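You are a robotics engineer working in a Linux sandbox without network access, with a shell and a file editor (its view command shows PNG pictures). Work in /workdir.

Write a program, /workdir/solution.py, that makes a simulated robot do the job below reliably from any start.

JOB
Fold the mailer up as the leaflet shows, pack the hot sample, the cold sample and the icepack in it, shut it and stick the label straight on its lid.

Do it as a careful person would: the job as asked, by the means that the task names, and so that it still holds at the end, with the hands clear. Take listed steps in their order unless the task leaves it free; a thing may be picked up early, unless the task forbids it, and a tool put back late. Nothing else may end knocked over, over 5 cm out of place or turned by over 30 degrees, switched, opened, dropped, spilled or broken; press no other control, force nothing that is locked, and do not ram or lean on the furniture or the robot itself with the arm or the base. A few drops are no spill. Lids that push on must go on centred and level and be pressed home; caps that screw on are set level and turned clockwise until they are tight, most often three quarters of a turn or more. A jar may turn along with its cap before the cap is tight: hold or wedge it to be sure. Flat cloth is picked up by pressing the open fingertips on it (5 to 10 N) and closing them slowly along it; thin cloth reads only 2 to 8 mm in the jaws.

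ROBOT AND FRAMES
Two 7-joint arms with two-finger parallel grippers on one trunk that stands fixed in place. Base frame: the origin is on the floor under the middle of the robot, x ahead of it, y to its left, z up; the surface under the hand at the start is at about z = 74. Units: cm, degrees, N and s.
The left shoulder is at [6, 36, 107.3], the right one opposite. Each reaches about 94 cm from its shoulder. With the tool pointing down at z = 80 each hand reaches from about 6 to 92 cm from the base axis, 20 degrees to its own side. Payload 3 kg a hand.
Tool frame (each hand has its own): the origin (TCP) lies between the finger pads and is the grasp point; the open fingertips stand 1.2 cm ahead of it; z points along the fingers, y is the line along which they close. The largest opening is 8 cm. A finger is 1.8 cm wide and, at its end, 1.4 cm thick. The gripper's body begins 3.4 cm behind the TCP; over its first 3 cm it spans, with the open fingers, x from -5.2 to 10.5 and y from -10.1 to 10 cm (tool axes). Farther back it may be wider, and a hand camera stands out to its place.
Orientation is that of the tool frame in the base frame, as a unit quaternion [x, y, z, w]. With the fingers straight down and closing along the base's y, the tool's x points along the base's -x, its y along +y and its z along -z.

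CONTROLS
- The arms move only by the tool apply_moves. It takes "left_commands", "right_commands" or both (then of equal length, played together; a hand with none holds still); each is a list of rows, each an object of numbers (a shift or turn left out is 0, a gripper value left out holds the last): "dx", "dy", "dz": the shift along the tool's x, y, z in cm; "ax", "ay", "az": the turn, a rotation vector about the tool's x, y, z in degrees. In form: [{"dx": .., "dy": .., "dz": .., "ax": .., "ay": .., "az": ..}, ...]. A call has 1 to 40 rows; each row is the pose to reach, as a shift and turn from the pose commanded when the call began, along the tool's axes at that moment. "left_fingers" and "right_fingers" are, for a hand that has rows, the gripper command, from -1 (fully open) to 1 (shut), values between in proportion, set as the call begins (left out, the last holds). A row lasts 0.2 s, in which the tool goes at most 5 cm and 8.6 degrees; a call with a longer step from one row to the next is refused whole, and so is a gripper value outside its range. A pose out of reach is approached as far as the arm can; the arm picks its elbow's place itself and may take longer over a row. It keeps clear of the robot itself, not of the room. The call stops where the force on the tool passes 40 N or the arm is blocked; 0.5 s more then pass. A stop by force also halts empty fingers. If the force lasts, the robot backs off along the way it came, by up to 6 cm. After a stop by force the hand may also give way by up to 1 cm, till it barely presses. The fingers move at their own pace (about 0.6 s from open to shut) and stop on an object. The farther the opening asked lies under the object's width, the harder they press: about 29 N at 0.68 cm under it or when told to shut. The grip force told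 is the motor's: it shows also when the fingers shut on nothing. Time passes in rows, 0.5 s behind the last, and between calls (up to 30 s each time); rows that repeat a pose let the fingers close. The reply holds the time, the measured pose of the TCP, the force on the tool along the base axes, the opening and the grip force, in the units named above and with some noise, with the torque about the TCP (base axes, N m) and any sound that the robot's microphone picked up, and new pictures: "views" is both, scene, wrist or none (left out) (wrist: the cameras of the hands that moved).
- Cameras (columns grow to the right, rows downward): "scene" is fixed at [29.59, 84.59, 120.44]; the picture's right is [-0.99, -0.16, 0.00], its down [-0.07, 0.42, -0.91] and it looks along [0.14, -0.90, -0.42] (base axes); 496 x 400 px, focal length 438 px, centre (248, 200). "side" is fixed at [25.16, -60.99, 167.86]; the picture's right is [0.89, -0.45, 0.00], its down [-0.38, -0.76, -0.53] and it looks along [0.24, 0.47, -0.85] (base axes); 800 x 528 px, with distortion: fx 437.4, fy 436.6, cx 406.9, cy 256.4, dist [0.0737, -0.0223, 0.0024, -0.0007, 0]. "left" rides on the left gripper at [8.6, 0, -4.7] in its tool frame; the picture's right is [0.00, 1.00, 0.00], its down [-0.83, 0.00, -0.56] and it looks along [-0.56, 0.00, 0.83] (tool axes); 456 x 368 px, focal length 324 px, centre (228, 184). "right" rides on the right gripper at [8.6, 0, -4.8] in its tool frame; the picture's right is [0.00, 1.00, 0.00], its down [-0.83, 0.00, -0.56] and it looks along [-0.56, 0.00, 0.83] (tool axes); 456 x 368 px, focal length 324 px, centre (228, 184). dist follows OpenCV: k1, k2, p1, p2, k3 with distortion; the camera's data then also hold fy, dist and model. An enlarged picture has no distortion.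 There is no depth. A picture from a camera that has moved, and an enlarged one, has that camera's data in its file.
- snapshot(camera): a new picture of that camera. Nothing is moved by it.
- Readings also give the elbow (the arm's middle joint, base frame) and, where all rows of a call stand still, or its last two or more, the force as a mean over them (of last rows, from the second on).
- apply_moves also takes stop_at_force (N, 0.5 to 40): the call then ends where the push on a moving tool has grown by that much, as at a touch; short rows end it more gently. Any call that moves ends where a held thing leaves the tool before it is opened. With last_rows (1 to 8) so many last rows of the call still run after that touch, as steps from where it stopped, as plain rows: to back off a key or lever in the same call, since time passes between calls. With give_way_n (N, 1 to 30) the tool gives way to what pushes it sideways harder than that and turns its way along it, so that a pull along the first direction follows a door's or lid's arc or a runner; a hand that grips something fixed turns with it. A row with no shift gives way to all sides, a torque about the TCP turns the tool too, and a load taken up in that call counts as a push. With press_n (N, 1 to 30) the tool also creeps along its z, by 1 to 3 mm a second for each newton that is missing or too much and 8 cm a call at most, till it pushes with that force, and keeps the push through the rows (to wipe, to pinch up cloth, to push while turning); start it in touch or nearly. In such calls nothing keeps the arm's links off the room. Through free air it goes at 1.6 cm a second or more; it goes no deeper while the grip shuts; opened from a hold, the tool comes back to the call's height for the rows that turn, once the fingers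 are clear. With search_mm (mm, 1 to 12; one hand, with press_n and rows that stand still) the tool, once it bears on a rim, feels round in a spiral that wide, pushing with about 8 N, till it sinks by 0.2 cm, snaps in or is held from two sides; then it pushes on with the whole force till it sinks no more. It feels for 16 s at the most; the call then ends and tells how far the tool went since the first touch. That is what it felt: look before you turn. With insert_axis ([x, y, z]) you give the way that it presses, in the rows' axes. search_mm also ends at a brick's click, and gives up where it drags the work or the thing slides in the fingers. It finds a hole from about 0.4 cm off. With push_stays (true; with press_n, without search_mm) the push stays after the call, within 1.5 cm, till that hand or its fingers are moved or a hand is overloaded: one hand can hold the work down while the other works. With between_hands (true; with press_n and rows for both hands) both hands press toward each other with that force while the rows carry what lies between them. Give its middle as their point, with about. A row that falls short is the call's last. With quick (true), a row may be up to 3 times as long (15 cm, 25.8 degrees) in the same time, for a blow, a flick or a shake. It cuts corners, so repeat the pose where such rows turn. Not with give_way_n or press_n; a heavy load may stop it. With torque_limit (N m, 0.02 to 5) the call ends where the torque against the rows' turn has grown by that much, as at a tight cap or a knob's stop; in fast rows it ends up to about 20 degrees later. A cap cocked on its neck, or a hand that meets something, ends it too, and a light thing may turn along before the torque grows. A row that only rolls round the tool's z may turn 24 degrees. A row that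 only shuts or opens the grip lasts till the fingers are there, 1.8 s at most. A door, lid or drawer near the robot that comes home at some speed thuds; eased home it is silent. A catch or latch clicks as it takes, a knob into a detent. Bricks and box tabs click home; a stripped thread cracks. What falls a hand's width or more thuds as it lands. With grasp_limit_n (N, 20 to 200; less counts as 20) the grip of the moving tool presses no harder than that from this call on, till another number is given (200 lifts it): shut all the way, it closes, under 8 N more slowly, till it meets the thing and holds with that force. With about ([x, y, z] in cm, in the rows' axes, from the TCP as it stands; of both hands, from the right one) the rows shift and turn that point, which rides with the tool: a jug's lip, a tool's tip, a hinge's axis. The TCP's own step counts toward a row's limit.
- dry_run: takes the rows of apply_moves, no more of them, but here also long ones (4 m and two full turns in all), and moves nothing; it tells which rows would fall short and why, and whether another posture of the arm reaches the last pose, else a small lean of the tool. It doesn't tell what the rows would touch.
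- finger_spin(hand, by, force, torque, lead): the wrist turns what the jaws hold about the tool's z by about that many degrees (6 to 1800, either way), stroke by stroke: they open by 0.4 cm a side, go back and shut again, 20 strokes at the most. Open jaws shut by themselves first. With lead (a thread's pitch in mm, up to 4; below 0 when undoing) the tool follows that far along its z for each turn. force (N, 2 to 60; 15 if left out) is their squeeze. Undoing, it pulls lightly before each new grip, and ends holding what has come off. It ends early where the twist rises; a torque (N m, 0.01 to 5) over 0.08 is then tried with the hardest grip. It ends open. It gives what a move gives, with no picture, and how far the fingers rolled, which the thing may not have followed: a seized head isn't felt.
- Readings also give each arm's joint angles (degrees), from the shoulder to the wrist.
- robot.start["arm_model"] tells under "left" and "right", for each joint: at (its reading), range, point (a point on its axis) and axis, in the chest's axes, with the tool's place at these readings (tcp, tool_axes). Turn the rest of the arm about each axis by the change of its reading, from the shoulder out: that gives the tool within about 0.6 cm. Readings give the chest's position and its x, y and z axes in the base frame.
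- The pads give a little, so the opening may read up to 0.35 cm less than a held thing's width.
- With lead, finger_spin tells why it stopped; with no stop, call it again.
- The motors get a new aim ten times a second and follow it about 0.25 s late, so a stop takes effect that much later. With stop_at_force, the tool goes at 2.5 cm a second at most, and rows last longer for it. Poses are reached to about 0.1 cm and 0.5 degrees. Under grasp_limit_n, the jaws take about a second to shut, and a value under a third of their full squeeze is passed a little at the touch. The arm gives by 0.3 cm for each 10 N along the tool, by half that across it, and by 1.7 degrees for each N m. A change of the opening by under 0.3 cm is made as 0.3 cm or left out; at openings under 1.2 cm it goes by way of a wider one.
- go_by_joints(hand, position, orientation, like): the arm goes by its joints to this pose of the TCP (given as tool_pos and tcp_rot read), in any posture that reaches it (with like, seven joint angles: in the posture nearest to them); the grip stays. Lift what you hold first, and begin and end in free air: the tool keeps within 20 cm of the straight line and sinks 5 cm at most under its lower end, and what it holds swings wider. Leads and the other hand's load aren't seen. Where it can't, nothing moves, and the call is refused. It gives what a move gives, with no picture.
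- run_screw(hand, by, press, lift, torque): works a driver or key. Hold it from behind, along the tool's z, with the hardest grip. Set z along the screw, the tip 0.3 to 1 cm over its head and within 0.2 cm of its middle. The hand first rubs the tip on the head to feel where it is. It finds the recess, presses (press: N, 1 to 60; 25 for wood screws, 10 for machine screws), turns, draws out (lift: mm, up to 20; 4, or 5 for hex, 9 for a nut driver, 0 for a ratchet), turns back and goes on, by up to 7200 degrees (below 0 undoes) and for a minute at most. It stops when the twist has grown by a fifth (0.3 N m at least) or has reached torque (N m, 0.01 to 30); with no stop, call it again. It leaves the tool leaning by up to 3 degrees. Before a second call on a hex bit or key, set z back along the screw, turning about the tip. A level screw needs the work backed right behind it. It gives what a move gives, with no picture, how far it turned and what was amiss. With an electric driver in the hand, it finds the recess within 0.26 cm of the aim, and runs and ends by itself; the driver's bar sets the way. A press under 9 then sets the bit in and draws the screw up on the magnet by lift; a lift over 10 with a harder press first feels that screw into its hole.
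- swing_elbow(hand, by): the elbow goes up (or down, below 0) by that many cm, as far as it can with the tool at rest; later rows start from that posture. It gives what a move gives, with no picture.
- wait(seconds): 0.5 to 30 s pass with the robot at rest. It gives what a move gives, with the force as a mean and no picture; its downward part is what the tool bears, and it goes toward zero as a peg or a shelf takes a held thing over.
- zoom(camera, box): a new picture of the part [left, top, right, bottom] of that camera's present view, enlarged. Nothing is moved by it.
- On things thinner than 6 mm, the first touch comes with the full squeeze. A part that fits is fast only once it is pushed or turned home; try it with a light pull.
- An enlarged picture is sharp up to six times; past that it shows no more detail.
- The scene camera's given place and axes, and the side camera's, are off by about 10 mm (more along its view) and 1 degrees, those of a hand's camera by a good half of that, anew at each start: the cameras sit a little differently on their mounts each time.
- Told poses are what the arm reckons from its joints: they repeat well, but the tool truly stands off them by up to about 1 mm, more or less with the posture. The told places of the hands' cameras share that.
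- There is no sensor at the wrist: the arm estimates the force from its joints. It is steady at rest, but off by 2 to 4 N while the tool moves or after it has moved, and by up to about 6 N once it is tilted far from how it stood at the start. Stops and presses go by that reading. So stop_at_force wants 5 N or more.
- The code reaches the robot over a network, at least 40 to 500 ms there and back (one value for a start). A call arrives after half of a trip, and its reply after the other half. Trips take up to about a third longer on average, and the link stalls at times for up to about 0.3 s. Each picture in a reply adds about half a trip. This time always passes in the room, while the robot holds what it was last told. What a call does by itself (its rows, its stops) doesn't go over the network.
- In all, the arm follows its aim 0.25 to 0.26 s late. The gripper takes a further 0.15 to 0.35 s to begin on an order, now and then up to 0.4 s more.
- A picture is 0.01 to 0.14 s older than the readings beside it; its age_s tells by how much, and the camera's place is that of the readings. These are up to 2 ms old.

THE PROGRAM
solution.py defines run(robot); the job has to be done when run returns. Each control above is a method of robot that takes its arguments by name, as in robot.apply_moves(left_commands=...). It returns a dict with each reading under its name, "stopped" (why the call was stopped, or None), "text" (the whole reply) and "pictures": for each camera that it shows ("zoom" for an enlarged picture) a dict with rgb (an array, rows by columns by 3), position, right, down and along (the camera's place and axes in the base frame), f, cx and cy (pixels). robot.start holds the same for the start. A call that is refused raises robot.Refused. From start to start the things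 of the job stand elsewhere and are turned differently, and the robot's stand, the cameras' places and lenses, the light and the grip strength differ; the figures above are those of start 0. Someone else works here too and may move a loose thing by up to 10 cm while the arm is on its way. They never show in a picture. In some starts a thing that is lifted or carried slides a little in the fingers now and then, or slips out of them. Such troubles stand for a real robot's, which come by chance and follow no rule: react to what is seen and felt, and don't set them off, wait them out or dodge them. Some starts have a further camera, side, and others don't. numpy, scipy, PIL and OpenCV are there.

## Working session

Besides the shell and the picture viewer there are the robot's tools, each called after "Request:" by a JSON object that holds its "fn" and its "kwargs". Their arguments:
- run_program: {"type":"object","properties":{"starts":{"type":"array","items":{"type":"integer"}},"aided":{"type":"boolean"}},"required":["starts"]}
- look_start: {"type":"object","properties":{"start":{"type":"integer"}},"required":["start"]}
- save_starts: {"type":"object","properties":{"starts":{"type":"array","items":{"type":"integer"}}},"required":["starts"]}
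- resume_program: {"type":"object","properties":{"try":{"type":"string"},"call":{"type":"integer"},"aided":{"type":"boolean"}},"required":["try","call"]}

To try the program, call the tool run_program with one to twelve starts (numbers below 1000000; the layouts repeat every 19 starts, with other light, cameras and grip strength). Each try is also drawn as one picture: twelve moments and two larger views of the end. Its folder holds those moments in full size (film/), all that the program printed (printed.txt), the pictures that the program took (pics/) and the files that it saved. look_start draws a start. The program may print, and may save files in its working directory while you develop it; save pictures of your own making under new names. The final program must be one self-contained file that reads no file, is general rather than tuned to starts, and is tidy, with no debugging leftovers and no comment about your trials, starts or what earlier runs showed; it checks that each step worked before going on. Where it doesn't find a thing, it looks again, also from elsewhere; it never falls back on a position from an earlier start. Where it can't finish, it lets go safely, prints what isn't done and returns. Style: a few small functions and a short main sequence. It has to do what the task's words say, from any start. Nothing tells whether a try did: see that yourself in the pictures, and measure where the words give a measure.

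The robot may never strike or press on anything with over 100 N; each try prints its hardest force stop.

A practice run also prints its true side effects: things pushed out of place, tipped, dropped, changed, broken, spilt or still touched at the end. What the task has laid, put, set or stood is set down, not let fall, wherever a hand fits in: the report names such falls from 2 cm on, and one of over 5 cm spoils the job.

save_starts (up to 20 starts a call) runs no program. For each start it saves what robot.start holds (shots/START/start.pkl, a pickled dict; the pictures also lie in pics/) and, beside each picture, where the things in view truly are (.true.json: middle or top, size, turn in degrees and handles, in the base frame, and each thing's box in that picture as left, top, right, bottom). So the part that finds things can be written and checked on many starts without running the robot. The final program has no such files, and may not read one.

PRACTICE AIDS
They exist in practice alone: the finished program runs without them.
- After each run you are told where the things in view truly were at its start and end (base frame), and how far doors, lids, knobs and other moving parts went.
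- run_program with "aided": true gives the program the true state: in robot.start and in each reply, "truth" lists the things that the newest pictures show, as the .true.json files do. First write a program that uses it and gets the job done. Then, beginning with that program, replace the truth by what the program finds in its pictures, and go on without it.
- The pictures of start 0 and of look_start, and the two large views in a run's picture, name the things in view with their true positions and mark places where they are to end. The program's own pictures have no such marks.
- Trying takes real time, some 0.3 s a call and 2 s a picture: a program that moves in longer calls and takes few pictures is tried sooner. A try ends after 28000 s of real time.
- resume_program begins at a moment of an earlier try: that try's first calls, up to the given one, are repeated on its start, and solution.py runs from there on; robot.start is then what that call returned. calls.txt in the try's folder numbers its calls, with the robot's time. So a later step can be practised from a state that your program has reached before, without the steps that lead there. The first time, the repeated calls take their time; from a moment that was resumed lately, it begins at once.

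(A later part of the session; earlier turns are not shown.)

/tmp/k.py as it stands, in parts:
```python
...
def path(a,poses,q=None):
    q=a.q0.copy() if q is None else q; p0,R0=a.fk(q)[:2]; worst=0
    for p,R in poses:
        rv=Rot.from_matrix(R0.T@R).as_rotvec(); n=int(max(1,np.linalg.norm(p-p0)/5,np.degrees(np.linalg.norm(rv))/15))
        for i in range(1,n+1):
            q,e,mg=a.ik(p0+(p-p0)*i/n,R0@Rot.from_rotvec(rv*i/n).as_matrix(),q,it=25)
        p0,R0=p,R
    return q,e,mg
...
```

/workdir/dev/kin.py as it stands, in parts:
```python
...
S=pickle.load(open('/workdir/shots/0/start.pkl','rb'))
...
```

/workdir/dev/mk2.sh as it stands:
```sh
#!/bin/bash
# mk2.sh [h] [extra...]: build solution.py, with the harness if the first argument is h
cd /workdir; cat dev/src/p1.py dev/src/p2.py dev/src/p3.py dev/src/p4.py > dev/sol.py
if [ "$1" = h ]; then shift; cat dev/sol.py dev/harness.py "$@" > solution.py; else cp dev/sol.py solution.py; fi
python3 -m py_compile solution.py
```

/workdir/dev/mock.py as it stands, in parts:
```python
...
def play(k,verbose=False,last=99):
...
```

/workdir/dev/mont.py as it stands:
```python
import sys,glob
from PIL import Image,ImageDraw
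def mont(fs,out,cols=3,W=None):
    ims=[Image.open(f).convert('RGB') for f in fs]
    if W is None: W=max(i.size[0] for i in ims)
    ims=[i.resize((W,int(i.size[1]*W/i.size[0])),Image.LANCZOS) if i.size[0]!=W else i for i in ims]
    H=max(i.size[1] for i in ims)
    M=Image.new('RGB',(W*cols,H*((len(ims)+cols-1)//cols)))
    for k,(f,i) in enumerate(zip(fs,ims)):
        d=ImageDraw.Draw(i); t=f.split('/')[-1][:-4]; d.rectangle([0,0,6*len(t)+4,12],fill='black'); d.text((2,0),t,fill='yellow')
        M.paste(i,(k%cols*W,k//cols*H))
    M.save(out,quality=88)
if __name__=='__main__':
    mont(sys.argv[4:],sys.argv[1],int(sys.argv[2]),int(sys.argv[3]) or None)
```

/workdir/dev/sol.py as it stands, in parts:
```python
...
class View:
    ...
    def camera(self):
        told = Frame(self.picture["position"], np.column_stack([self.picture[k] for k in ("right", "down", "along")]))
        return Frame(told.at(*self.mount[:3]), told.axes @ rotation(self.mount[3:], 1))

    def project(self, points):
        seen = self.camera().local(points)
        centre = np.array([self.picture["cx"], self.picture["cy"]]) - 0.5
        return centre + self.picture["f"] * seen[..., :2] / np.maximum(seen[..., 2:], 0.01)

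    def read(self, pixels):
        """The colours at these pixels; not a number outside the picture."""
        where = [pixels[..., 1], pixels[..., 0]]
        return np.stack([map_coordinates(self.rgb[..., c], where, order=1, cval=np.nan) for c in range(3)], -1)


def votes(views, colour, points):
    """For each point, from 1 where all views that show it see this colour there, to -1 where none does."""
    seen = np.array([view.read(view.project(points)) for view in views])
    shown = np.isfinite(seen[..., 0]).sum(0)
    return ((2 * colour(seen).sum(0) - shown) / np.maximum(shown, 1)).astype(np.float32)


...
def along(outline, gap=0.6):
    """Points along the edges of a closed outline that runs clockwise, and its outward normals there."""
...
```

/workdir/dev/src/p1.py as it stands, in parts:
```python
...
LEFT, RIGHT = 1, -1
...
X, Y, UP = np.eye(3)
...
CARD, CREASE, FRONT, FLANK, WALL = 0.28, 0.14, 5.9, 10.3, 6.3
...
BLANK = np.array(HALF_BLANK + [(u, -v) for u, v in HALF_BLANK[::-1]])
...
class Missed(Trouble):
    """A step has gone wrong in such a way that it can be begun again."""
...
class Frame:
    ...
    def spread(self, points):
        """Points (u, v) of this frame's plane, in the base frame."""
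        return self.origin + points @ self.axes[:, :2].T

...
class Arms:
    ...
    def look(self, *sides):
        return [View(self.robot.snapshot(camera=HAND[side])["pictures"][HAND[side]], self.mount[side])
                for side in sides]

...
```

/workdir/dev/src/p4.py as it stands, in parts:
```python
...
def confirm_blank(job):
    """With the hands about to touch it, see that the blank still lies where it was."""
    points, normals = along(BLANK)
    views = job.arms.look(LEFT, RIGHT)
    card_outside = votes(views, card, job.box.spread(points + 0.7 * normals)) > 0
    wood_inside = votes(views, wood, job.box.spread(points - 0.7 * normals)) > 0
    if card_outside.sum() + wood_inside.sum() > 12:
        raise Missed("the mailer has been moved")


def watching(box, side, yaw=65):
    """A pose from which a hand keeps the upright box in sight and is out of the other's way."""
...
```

```bash
cd /workdir; cat dev/harness.py; cat dev/mock.py; cat dev/emu.py | head -120
```

```text
# ======================= development harness =======================
import pickle, glob, sys, os, traceback
np.set_printoptions(precision=2, suppress=True, linewidth=200)
LOG = []; TRUTH = {}; SAVED = []
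SH = {'front wall': 'F', 'back wall': 'B', 'lid': 'lid', 'tuck flap': 'tuck'}
def short(n):
    n = n[7:]
    if n in SH: return SH[n]
    w = n.split()
    return w[0][0].upper() + {'front ear': 'fe', 'back ear': 'be', 'outer wall': 'ow', 'wall top': 'wt', 'inner wall': 'iw', 'lid wing': 'wing'}[' '.join(w[1:])]
def say(*a):
    with open('log.txt', 'a') as f: print(*a, file=f)
def caller():
    f = sys._getframe(2); names = []
    while f:
        n = f.f_code.co_name
        if n not in ('send', 'move', 'go', 'both', 'grip', 'do', 'run', 'wrapped', 'call', 'step', '<lambda>', '<listcomp>', 'look') and f.f_globals is globals(): names.append(f'{n}:{f.f_lineno}')
        f = f.f_back
    return ' '.join(names[:2])
def folds(things, hide=()):
    return ' '.join(f"{short(n)}={t['now']:.0f}" for n, t in sorted(things.items()) if 'now' in t and n.startswith('mailer ') and abs(t['now']) > 1.5 and short(n) not in hide)
def boxerr(job):
    t = TRUTH.get('mailer')
    if not t or job.box is None: return ''
    b = tipped(job.box) if t['tilt'] > 45 else job.box
    return f"box{(np.array(t['centre']) - b.origin).round(1)} {(t['yaw'] + 90 - job.box.heading + 180) % 360 - 180:.1f} tilt{t['tilt']}"
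class Spy:
    def __init__(s, robot):
        s.robot, s.n, s.job = robot, 0, None; s.start, s.Refused = robot.start, robot.Refused
    def __getattr__(s, name):
        def call(**k):
            who = caller()
            if name == 'apply_moves' and who.split(':')[0] in WATCH: k['views'] = 'wrist'
            r = getattr(s.robot, name)(**k); s.n += 1
            T = {t['name']: t for t in r.get('truth') or []}; TRUTH.update(T)
            if name != 'snapshot':
                odd = [l[:130] for l in r['text'].split('\n') if l and not l.startswith(('time_s', 'left_', 'right_', 'chest', 'stops so', 'left joints', 'right joints')) and 'png' not in l]
                hands = [h for h in HAND.values() if h + '_commands' in k or k.get('hand') == h]
                say(f"  {s.n} t={r['time_s']} {who}", *[f"{h[0].upper()}{'*' * (h in hands)} F{np.round(r[h + '_wrist_force']).astype(int).tolist()} o{r[h + '_opening']}" + (f" q{np.round(r[h + '_joint angles']).astype(int).tolist()}" if h in hands else '') for h in HAND.values()], folds(T), boxerr(s.job) if 'mailer' in T else '', '!!' + str(odd) if odd else '')
            return r
        return call
WATCH = ('pinch', 'lock_flap', 'swing_flap_over', 'fold_back_ear', 'fold_front_ear', 'tuck_in', 'crease_tuck', 'bring_lid_forward')
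def spy_on(name, report):
    f = globals()[name]
    def wrapped(*a, **k):
        r = f(*a, **k); report(r, *a, **k); return r
    globals()[name] = wrapped
def off(f, t, add=0, per=360):
    return f"err{np.array([f.x - t['centre'][0], f.y - t['centre'][1], (f.heading - t['yaw'] - add + per / 2) % per - per / 2]).round(2)}" if t else ''
spy_on('fit_edge', lambda r, *a, **k: say('   fit', np.array([r[0].x, r[0].y, r[0].heading]), round(r[1], 2), off(r[0], TRUTH.get('mailer'), 90)))
spy_on('find', lambda r, v, th, *a, **k: say('   find', th.name, np.array([r[0].x, r[0].y, r[0].heading]), round(float(r[1]), 2), off(r[0], TRUTH.get(th.name), 90 * (th in (MAILER, LABEL)), 180)))
def pack_state(job, k, t):
    a = job.arms
    return dict(k=k, t=t, pos={s: a.pose(s).origin for s in HAND}, aim={s: (f.origin, f.axes) for s, f in a.aim.items()}, mount=a.mount, box=(job.box.origin, job.box.axes), edge=job.room.edge)
def overview(job):
    T = {}
    for c in ('scene', 'side'):
        if c in CAMS: T.update({t['name']: t for t in job.arms.robot.snapshot(camera=c).get('truth') or []})
    return T
def run(robot):
    global CAMS
    spy = Spy(robot); job = spy.job = Job(spy); first = 0; CAMS = ['scene']
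    try: robot.snapshot(camera='side'); CAMS.append('side'); spy.n += 1
    except robot.Refused: pass
    if robot.start['time_s'] > 0:
        for f in sorted(glob.glob('/workdir/runs/*/state.pkl')):
            free, states = pickle.load(open(f, 'rb'))
            for S in states:
                if abs(S['t'] - robot.start['time_s']) < 3 and all(np.linalg.norm(S['pos'][s] - job.arms.pose(s).origin) < 0.1 for s in HAND):
                    first, src = S['k'], f; job.box = Frame(*S['box']); job.arms.aim = {s: Frame(*v) for s, v in S['aim'].items()}; job.arms.mount = S['mount']
                    job.room = Room.__new__(Room); job.room.free, job.room.edge = free, S['edge']
        say('resumed', first, src)
    for k, (name, step) in list(enumerate(STEPS))[first:LAST]:
        def wrapped(job):
            try: return step(job)
            except Missed as e: say('MISSED', name, e); print('missed', name, e); raise
        failed = None
        try: do(job, wrapped)
        except Exception as e:
            failed = e; say('FAILED', name, repr(e), '' if isinstance(e, Trouble) else traceback.format_exc()); print('FAILED', name, repr(e)[:150])
        n = spy.n
        if job.room and not failed:
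            SAVED.append(pack_state(job, k + 1, job.arms.reading['time_s'])); pickle.dump((np.float32(job.room.free), SAVED), open('state.pkl', 'wb'))
        T = overview(job)
        say(f"STEP {k} {name} call={n} t={job.arms.reading['time_s']}", boxerr(job) if 'mailer' in T else '', folds(T),
            *[f"{n[:3]}{job.box.local(np.array(T[n]['centre'])).round(1)}/{T[n]['yaw'] - job.box.heading:.0f}/{T[n]['tilt']}" for n in ('hot sample', 'cold sample', 'icepack', 'label') if n in T and job.box and np.linalg.norm(job.box.local(np.array(T[n]['centre']))) < 15],
            (job.room.edge, [(f.x, f.y) for f in stations(job.room)]) if k == 0 and job.room else '')
        if failed: return job.arms.withdraw()
LAST = 99
"""Kinematic dry run of sol.py with drawn pictures."""
import sys,json,glob,os; sys.path.insert(0,'/workdir/dev')
from kin import ARM,Rot
import numpy as np,cv2,pickle
import sol as S
from sol import Frame,lying,rectangle,BLANK,TABLE,UP
np.set_printoptions(precision=1,suppress=True,linewidth=200)
def follow(a,q,p,R):
    q=np.array(q,float); p0,R0,_,_=a.fk(q); rv=Rot.from_matrix(R@R0.T).as_rotvec()
    n=int(max(np.linalg.norm(p-p0)/2.5,np.degrees(np.linalg.norm(rv))/4))+1
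    for i in range(1,n+1):
        pt=p0+(p-p0)*i/n; Rt=Rot.from_rotvec(rv*i/n).as_matrix()@R0
        for k in range(3):
            pp,RR,P,A=a.fk(q); e=np.r_[(pt-pp)/100,Rot.from_matrix(Rt@RR.T).as_rotvec()]
            if np.linalg.norm(e)<3e-4: break
            J=np.vstack([np.cross(A,pp-P).T/100,A.T]); W=np.ones(7)
            for _ in range(2):
                JW=J*W; d=np.degrees(W*(JW.T@np.linalg.solve(JW@JW.T+1e-5*np.eye(6),e)))
                hit=(q+d>a.lim[:,1])|(q+d<a.lim[:,0])
                if not hit.any(): break
                W[hit]=0
            q=np.clip(q+d,a.lim[:,0],a.lim[:,1])
    return q
def boxpts(x0,x1,y0,y1,h0,h1):
    g=lambda a,b:np.linspace(a,b,max(2,int((b-a)/1.5)+1))
    return np.array([(x,y,1.2-h) for x in g(x0,x1) for y in g(y0,y1) for h in g(h0,h1) if x in(x0,x1) or y in(y0,y1) or h in (h0,h1)])
BODY=np.vstack([boxpts(-2.1,2.1,-10.2,10.2,4.6,7),boxpts(-3.1,3.1,-10.2,10.2,7,11.5),boxpts(-5.2,-2.7,-1.6,1.6,5.7,9.2),boxpts(7.4,11,-1.3,1.3,5.1,8.8),boxpts(-3.6,3.6,-3.6,3.6,11.5,24)])
def hand(f,w): return f.origin+np.vstack([BODY,boxpts(-.9,.9,w/2,w/2+1.4,0,4.6),boxpts(-.9,.9,-w/2-1.4,-w/2,0,4.6)])@f.axes.T
def boxdist(P,f,half,z0,z1):
    L=f.local(P); d=np.c_[abs(L[:,:2])-half,np.maximum(z0-P[:,2],P[:,2]-z1)]
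    return (np.linalg.norm(d.clip(0),axis=1)+d.max(1).clip(None,0)).min()
def segd(a,b,c,d):
    t=np.linspace(0,1,10)[:,None]; return np.linalg.norm((a+(b-a)*t)[:,None]-(c+(d-c)*t)[None],axis=2).min()
def stack():
    f=sys._getframe(2); o=[]
    while f: o.append((f.f_code.co_name,f.f_lineno,f.f_locals)); f=f.f_back
    return o
class Mock:
    class Refused(Exception): pass
    def __init__(s,k):
        th={}
        for f in glob.glob(f'/workdir/shots/{k}/pics/*.true.json'):
            for t in json.load(open(f))['things']: th[t['name']]=t
        st=pickle.load(open(f'/workdir/shots/{k}/start.pkl','rb')); L=lambda n,a=0,z=TABLE:lying(*th[n]['centre'][:2],th[n]['yaw']+a,z)
        if 'sample tray' not in th:
            th['sample tray']=dict(centre=[55,42],yaw=0)
        s.tray=L('sample tray')
        for n,d in (('hot sample',-7.5),('cold sample',0),('icepack',7.5)):
            th.setdefault(n,dict(centre=s.tray.at(0,d,0),yaw=s.tray.heading))
        s.blank=L('mailer',90); s.label=L('label',90,81.5); s.feeder=s.label.shifted(3.3); s.items={n:L(n) for n in('hot sample','cold sample','icepack')}
        lim=min(s.blank.spread(BLANK)[:,0].min()+0.6,s.tray.spread(rectangle(-7.5,7.5,-12,12))[:,0].min()); s.edge=max(x for x in(23,28,33) if x<=lim or x==23)
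        s.q={h:np.array(st[h+'_joint angles']) for h in('left','right')}; s.w={h:8.0 for h in s.q}; s.shut={h:False for h in s.q}
        s.cmd={h:Frame(st[h+'_tool_pos'],Rot.from_quat(st[h+'_tcp_rot']).as_matrix()) for h in s.q}; s.t=0; s.step=-1; s.worst={}; s.start=s.reply(); s.trace=[]; s.calls=0
    def reply(s,text=''):
        r=dict(time_s=s.t,stopped=None,text=text)
        for h,f in s.cmd.items():
            r.update({h+'_tool_pos':f.origin,h+'_tcp_rot':Rot.from_matrix(f.axes).as_quat(),h+'_opening':s.w[h],h+'_gripper_force':30*s.shut[h],h+'_joint angles':s.q[h],h+'_wrist_force':[0,0,0]})
        return r
    def low(s,key,val,where):
        if val<s.worst.get((s.step,key),(1e9,))[0]: s.worst[s.step,key]=(val,where)
    def check(s,hands,where):
        H={h:hand(s.cmd[h],s.w[h]) for h in s.q}; K={h:ARM[h].fk(s.q[h]) for h in s.q}
        for h in hands:
            a=ARM[h]; q=s.q[h]; mg=np.minimum(q-a.lim[:,0],a.lim[:,1]-q); c=h[0].upper()
            s.low('joint'+c,mg.min(),f'{where} q{mg.argmin()+1}'); s.low('reach'+c,-np.linalg.norm(K[h][0]-s.cmd[h].origin)-0.3*np.degrees(Rot.from_matrix(K[h][1].T@s.cmd[h].axes).magnitude()),where)
            if s.step<13 or h=='left': s.low('feeder',min(boxdist(H[h],s.feeder,(5.9,6),74,81.5),boxdist(H[h],s.label,(5,3),81.3,81.6)),where)
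            if not 8<=s.step<=10: s.low('tray',min([boxdist(H[h],s.tray,(7.5,12),74,74.9)]+[boxdist(H[h],f,(4.1,2.2),74,76.1) for f in s.items.values()]),where)
            P=np.vstack([H[h],K[h][2][5]+[5,0,0]]); P=P[(abs(P[:,1])<35)&(P[:,2]<101)]
            if len(P): s.low('leaflet',(s.edge+46+0.5*(P[:,2]-74)-P[:,0]).min(),where)
            if 8<=s.step<=10: s.low('box',boxdist(H[h],s.job.box,(6.1,10.5),74,80.6) if 'put_in' not in where else 9,where); s.low('lid',boxdist(H[h],s.job.box.shifted(8.2),(2,14.6),84,92),where)
            s.trace.append((s.step,h,s.cmd[h],s.w[h],s.job.box))
        s.low('elbow',K['right'][2][3][1]+58,where)
        if np.linalg.norm(s.cmd['left'].origin-s.cmd['right'].origin)<32: s.low('hands',np.linalg.norm(H['left'][::2,None]-H['right'][None,::2],axis=2).min(),where)
        A,B=K['left'][2],K['right'][2]; s.low('wrists',min(segd(A[i],A[j],B[k],B[l]) for i,j in((3,5),(5,6)) for k,l in((3,5),(5,6))),where)
    def where(s):
        st=[x for x in stack() if x[0] not in('send','move','go','both','grip','apply_moves','go_by_joints','regroup','pinch')]; return f'{st[0][0]}:{st[0][1]}',{x[0]:x[2] for x in stack()}
    def apply_moves(s,**k):
        where,ctx=s.where(); hands=[h for h in s.q if h+'_commands' in k]; n=len(k[hands[0]+'_commands']); assert n<=40; base=dict(s.cmd); s.calls+=1
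        for h in s.q:
            if h+'_fingers' in k:
                assert h in hands and -1<=k[h+'_fingers']<=1; s.w[h]=4*(1-k[h+'_fingers']); s.shut[h]=s.w[h]==0
                if s.shut[h]: s.w[h]=0.28 if 'pinch' in ctx else 0.96 if 'lock_flap' in ctx else 0.66 if 'crease_wings' in ctx else ctx['pack']['thing'].width if 'pack' in ctx else 0
                if s.shut[h] and 'pack' in ctx: del s.items[ctx['pack']['thing'].name]
        for i in range(n):
            for h in hands:
                r=k[h+'_commands'][i]; f=Frame(base[h].at(r['dx'],r['dy'],r['dz']),base[h].axes@S.rotation([r['ax'],r['ay'],r['az']],1)); d=s.cmd[h].apart(f); assert d[0]<5 and d[1]<8.6,d
                s.cmd[h]=f; s.q[h]=follow(ARM[h],s.q[h],f.origin,f.axes)
            s.check(hands,where)
        s.t+=0.2*n+0.8
        return s.reply('heard: click' if 'lock_flap' in ctx else '')
    def go_by_joints(s,hand,position,orientation,like):
        f=Frame(position,Rot.from_quat(orientation).as_matrix()); q=ARM[hand].ik(f.origin,f.axes,like,pref=np.array(like,float))[0]; s.t+=1.5+abs(q-s.q[hand]).max()/50; s.q[hand]=q; s.cmd[hand]=f; s.check([hand],s.where()[0]); s.calls+=1
        return s.reply()
    def snapshot(s,camera):
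        f=s.cmd[camera]; pic=dict(position=f.at(8.6,0,-4.7),right=f.v,down=f.axes@[-.829,0,-.559],along=f.axes@[-.559,0,.829],f=324,cx=228,cy=184,rgb=np.zeros((368,456,3),np.uint8)); v=S.View(pic,np.zeros(6)); cam=v.camera()
        im=np.zeros((368*3,456*3,3),np.uint8); im[:]=(200,165,110)
        def draw(P,col,hull=False):
            if not hull: P=np.vstack([np.linspace(a,b,40) for a,b in zip(P,np.roll(P,-1,0))])
            P=P[cam.local(P)[:,2]>1]
            if len(P)<3: return
            q=np.int32((v.project(P)+0.5)*3*16-8); cv2.fillPoly(im,[cv2.convexHull(q) if hull else q],col,shift=4)
        def solid(f,poly,z0,z1,col): P=f.spread(poly); draw(np.vstack([np.c_[P[:,:2],np.full(len(P),z)] for z in(z0,z1)]),col,True)
        draw(lying(0,0).spread(rectangle(0,s.edge,-70,70)),(90,90,92)); draw(lying(0,0).spread(rectangle(s.edge+47,s.edge+60,-21,21)),(220,220,220))
        solid(s.tray,rectangle(-7.5,7.5,-12,12),74,74.9,(210,212,212))
        for n,f in s.items.items():
            t={'h':S.HOT,'c':S.COLD,'i':S.ICEPACK}[n[0]]
            for p in t.patches: draw(f.spread(p)+(t.top-74)*UP,{'h':(200,60,60),'c':(60,100,200),'i':(60,170,170)}[n[0]])
        B=(55,95,160)
        if s.step<=1: draw(s.blank.spread(BLANK)+0.28*UP,B)
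        else:
            b=s.blank=s.blank if s.step>7 else s.job.box; solid(b,rectangle(-6.04,6.04,-10.44,10.44),74.14,80.5,B)
            if s.step<12: draw(np.array([b.at(*p) for p in((5.9,9.2,6.4),(7.6,14.6,11),(9.8,9.2,17.3),(9.8,-9.2,17.3),(7.6,-14.6,11),(5.9,-9.2,6.4))]),B)
        solid(s.feeder,rectangle(-5.9,5.9,-6,6),74,81.5,(60,65,78))
        if s.step==15: draw(S.label_place(s.blank).spread(rectangle(-5,5,-3,3)),(225,225,225))
        elif s.step<14 and not(s.step==13 and s.shut['right']): draw(s.label.spread(rectangle(-5,5,-3,3)),(225,225,225))
        pic['rgb']=cv2.resize(im,(456,368),interpolation=cv2.INTER_AREA); s.t+=0.5
        return dict(s.reply(),pictures={camera:pic})
LIM=dict(jointL=4,jointR=4,reachL=-0.3,reachR=-0.3,feeder=1.5,tray=0.8,leaflet=1.5,elbow=3,hands=1.5,wrists=22,box=0.8,lid=1)
def play(k,verbose=False,last=99):
    m=Mock(k); job=m.job=S.Job(m); shove=S.shove; notes=[]
    def shoved(job,goal):
        route=job.room.route((job.box.x,job.box.y,job.box.heading),(goal.x+1.5,goal.y,0))
        g=[min(boxdist(lying(*p).spread(S.along(BLANK)[0])+0.1*UP,f,h,70,80) for f,h in((m.tray,(7.5,12)),(m.feeder,(5.9,6)))) for p in [(job.box.x,job.box.y,job.box.heading),*route]]
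        notes.append(f'shovegap {g[0]:.1f}>{min(g[1:]):.1f}'); shove(job,goal); m.blank=goal
    S.shove=shoved; times=[]
    for m.step,(name,step) in enumerate(S.STEPS[:last]):
        try: step(job)
        except S.Trouble as e: notes.append(f'FAIL {name} {e}'); break
        if m.step==6: m.blank=job.box
        times.append(round(m.t))
    S.shove=shove; st=S.stations(job.room)
    flap=min(boxdist(f.spread(S.along(BLANK)[0])+0.1*UP,m.tray,(7.5,12),70,80) for f in st[:3]+[st[3].shifted(11.8)])
    print(f'{k}: edge {m.edge}/{job.room.edge} y={st[0].y} ybox={job.box.y:.1f} t={m.t:.0f} calls={m.calls} flapgap {flap:.1f}',*notes,'|','; '.join(f'{i} {key} {v:.1f} {w}' for (i,key),(v,w) in sorted(m.worst.items()) if v<LIM[key]),times if verbose else '',flush=True)
    return m
if __name__=='__main__':
    for k in map(int,sys.argv[1:]): play(k,len(sys.argv)==2)
import sys; sys.path.insert(0,'/workdir/dev')
from kin import *
exec(open('/workdir/dev/lib0.py').read()); exec(open('/workdir/dev/lib1.py').read())
np.set_printoptions(precision=0,suppress=True,linewidth=200)
def follow(a,q,p,R,W=np.ones(7),sc_=100):
    q=np.array(q,float); p0,R0,_,_=a.fk(q); rv=Rot.from_matrix(R@R0.T).as_rotvec()
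    n=int(max(np.linalg.norm(p-p0)/1,np.degrees(np.linalg.norm(rv))/2,1))+1
    for i in range(1,n+1):
        pt=p0+(p-p0)*i/n; Rt=Rot.from_rotvec(rv*i/n).as_matrix()@R0
        for k in range(3):
            pp,RR,P,A=a.fk(q); e=np.r_[(pt-pp)/sc_,Rot.from_matrix(Rt@RR.T).as_rotvec()]
            J=np.vstack([np.cross(A,pp-P).T/sc_,A.T])*W
            q=q+np.degrees(W*(J.T@np.linalg.solve(J@J.T+1e-6*np.eye(6),e)))
    return q
if __name__=='__main__':
    a=ARM['left']
    obs=[[-1.9,-20.5,45.3,158.1,23.2,39.2,25.9],[14,9,9,161,103,36,-74],[20,-2,15,161,99,32,-55],[22,5,16,156,107,29,-61],[28,17,19,144,118,23,-66],[49,18,7,144,77,9,-17]]
    for q0,q1 in zip(obs,obs[1:]):
        p,R,P,A=a.fk(q1); print(q1,follow(a,q0,p,R),'elbow',P[3],'wrist',P[5],'tcp',p,'z',R[:,2]*100)
```

```bash
cd /workdir; cat > /tmp/dbg.py <<'EOF'
import sys; sys.path.insert(0,'/workdir/dev')
import mock as M, sol as S, numpy as np, cv2
orig=S.confirm_blank; n=[0]
def cb(job):
    points,normals=S.along(S.BLANK); views=job.arms.look(1,-1)
    a=S.votes(views,S.card,job.box.spread(points+0.7*normals))>0; b=S.votes(views,S.wood,job.box.spread(points-0.7*normals))>0
    print('cb',a.sum(),b.sum(),points[a].round(1).tolist(),points[b].round(1).tolist())
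    ims=[]
    for v in views:
        im=np.ascontiguousarray(v.picture['rgb'][...,::-1])
        for P,m in((points+0.7*normals,a),(points-0.7*normals,b)):
            for p,k in zip(v.project(job.box.spread(P)),m):
                if abs(p).max()<2000: cv2.circle(im,tuple(map(int,p)),2,(0,0,255) if k else (0,255,0),-1)
        ims.append(im)
    cv2.imwrite(f'/tmp/cb{n[0]}.png',np.hstack(ims)); n[0]+=1
S.confirm_blank=cb
M.play(16,True,2)
EOF
dev/mk2.sh h; time python3 /tmp/dbg.py; python3 dev/mont.py /tmp/cb.jpg 1 912 /tmp/cb0.png /tmp/cb1.png
```

```text
cb 2 0 [[12.5, 9.6], [12.5, -9.6]] []
cb 46 11 [[1.8, 23.5], [2.5, 23.5], [3.1, 23.5], [3.7, 23.5], [5.6, 17.0], [6.0, 16.2], [6.0, 15.8], [6.4, 15.4], [7.0, 15.4], [7.6, 15.4], [8.2, 15.5], [8.8, 15.5], [9.4, 15.5], [10.0, 15.5], [11.8, 12.6], [11.9, 12.0], [11.9, 11.5], [11.9, 10.9], [12.0, 10.4], [12.5, 9.6], [12.7, 10.1], [12.8, 10.6], [13.2, 11.3], [13.9, 12.1], [14.4, 12.6], [14.8, 13.0], [15.3, 13.3], [15.9, 13.7], [16.4, 14.1], [17.0, 14.4], [17.7, 14.6], [18.3, 14.6], [18.9, 14.6], [19.5, 14.6], [20.1, 14.6], [20.7, 14.6], [22.7, 10.2], [22.9, 9.6], [24.2, 8.8], [24.8, 8.8], [25.4, 8.8], [26.0, 8.8], [26.6, 8.8], [27.2, 8.8], [28.0, 8.6], [28.4, 8.3]] [[4.3, 23.5], [4.9, 23.5], [5.3, 23.1], [5.4, 22.5], [5.4, 21.9], [5.4, 21.3], [5.5, 20.7], [5.5, 20.0], [5.5, 19.4], [5.5, 18.8], [11.8, 12.6]]
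16: edge 23/22.75 y=0.0 ybox=0.0 t=52 calls=17 flapgap 1.8 shovegap 4.6>5.4 | 1 wrists 18.6 raise_walls:597 [7, 52]
real	0m2.711s
user	0m2.878s
sys	0m0.163s
```

View /tmp/cb.jpg

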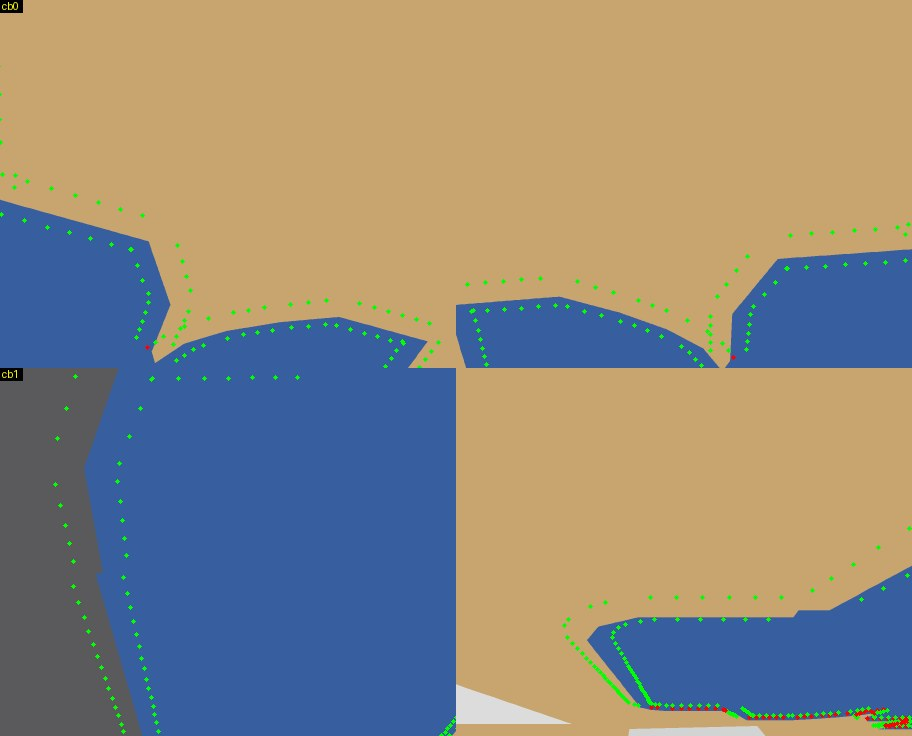

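```bash
cd /workdir; python3 - <<'EOF'
p='dev/src/p4.py'; s=open(p).read()
old=s[s.index('    points, normals = along(BLANK)\n    views = job.arms.look(LEFT, RIGHT)'):s.index('        raise Missed("the mailer has been moved")')]
new='''    points, normals = along(BLANK)
    wrong = 0
    for view in job.arms.look(LEFT, RIGHT):
        for colour, offset in ((card, 0.7), (wood, -0.7)):
            spots = job.box.spread(points + offset * normals) + CREASE * UP
            sight = view.camera().origin - spots
            wrong += (votes([view], colour, spots[sight[:, 2] > 0.35 * np.linalg.norm(sight, axis=1)]) > 0).sum()
    if wrong > 12:
'''
s=s.replace(old,new); open(p,'w').write(s)
EOF
dev/mk2.sh h; time python3 dev/mock.py 16
```

```text
16: edge 23/22.75 y=0.0 ybox=0.0 t=410 calls=185 flapgap 1.8 shovegap 4.6>5.4 | 1 wrists 18.6 raise_walls:600; 2 hands 0.3 fold_back_ear:652; 2 reachR -0.6 fold_front_ear:665; 2 wrists 15.0 fold_front_ear:664; 3 wrists 18.3 park:636; 4 jointL 0.0 swing_flap_over:736 q2; 4 reachL -72.0 swing_flap_over:740; 5 jointL 0.0 roll_right_side:786 q3; 5 jointR 0.0 swing_flap_over:736 q1; 5 reachL -93.3 swing_flap_over:735; 5 reachR -65.2 swing_flap_over:736; 6 jointL 0.0 stand_up:799 q3; 6 jointR 0.0 stand_up:796 q5; 6 reachL -80.0 stand_up:799; 6 reachR -46.5 stand_up:796; 7 jointL 0.0 crease_tuck:857 q5; 7 jointR 0.0 crease_tuck:860 q1; 7 reachL -30.8 crease_tuck:864; 7 reachR -57.3 crease_tuck:860; 7 wrists 8.0 crease_tuck:860; 8 jointL 0.0 search:506 q5; 8 reachL -37.5 search:506; 9 jointL 0.0 search:506 q1; 9 reachL -84.8 search:506; 9 wrists 20.0 put_in:812 [7, 52, 76, 114, 156, 205, 215, 235, 255, 275, 295, 325, 355, 375, 393, 410]
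real	0m14.463s
user	0m13.895s
sys	0m0.270s
```

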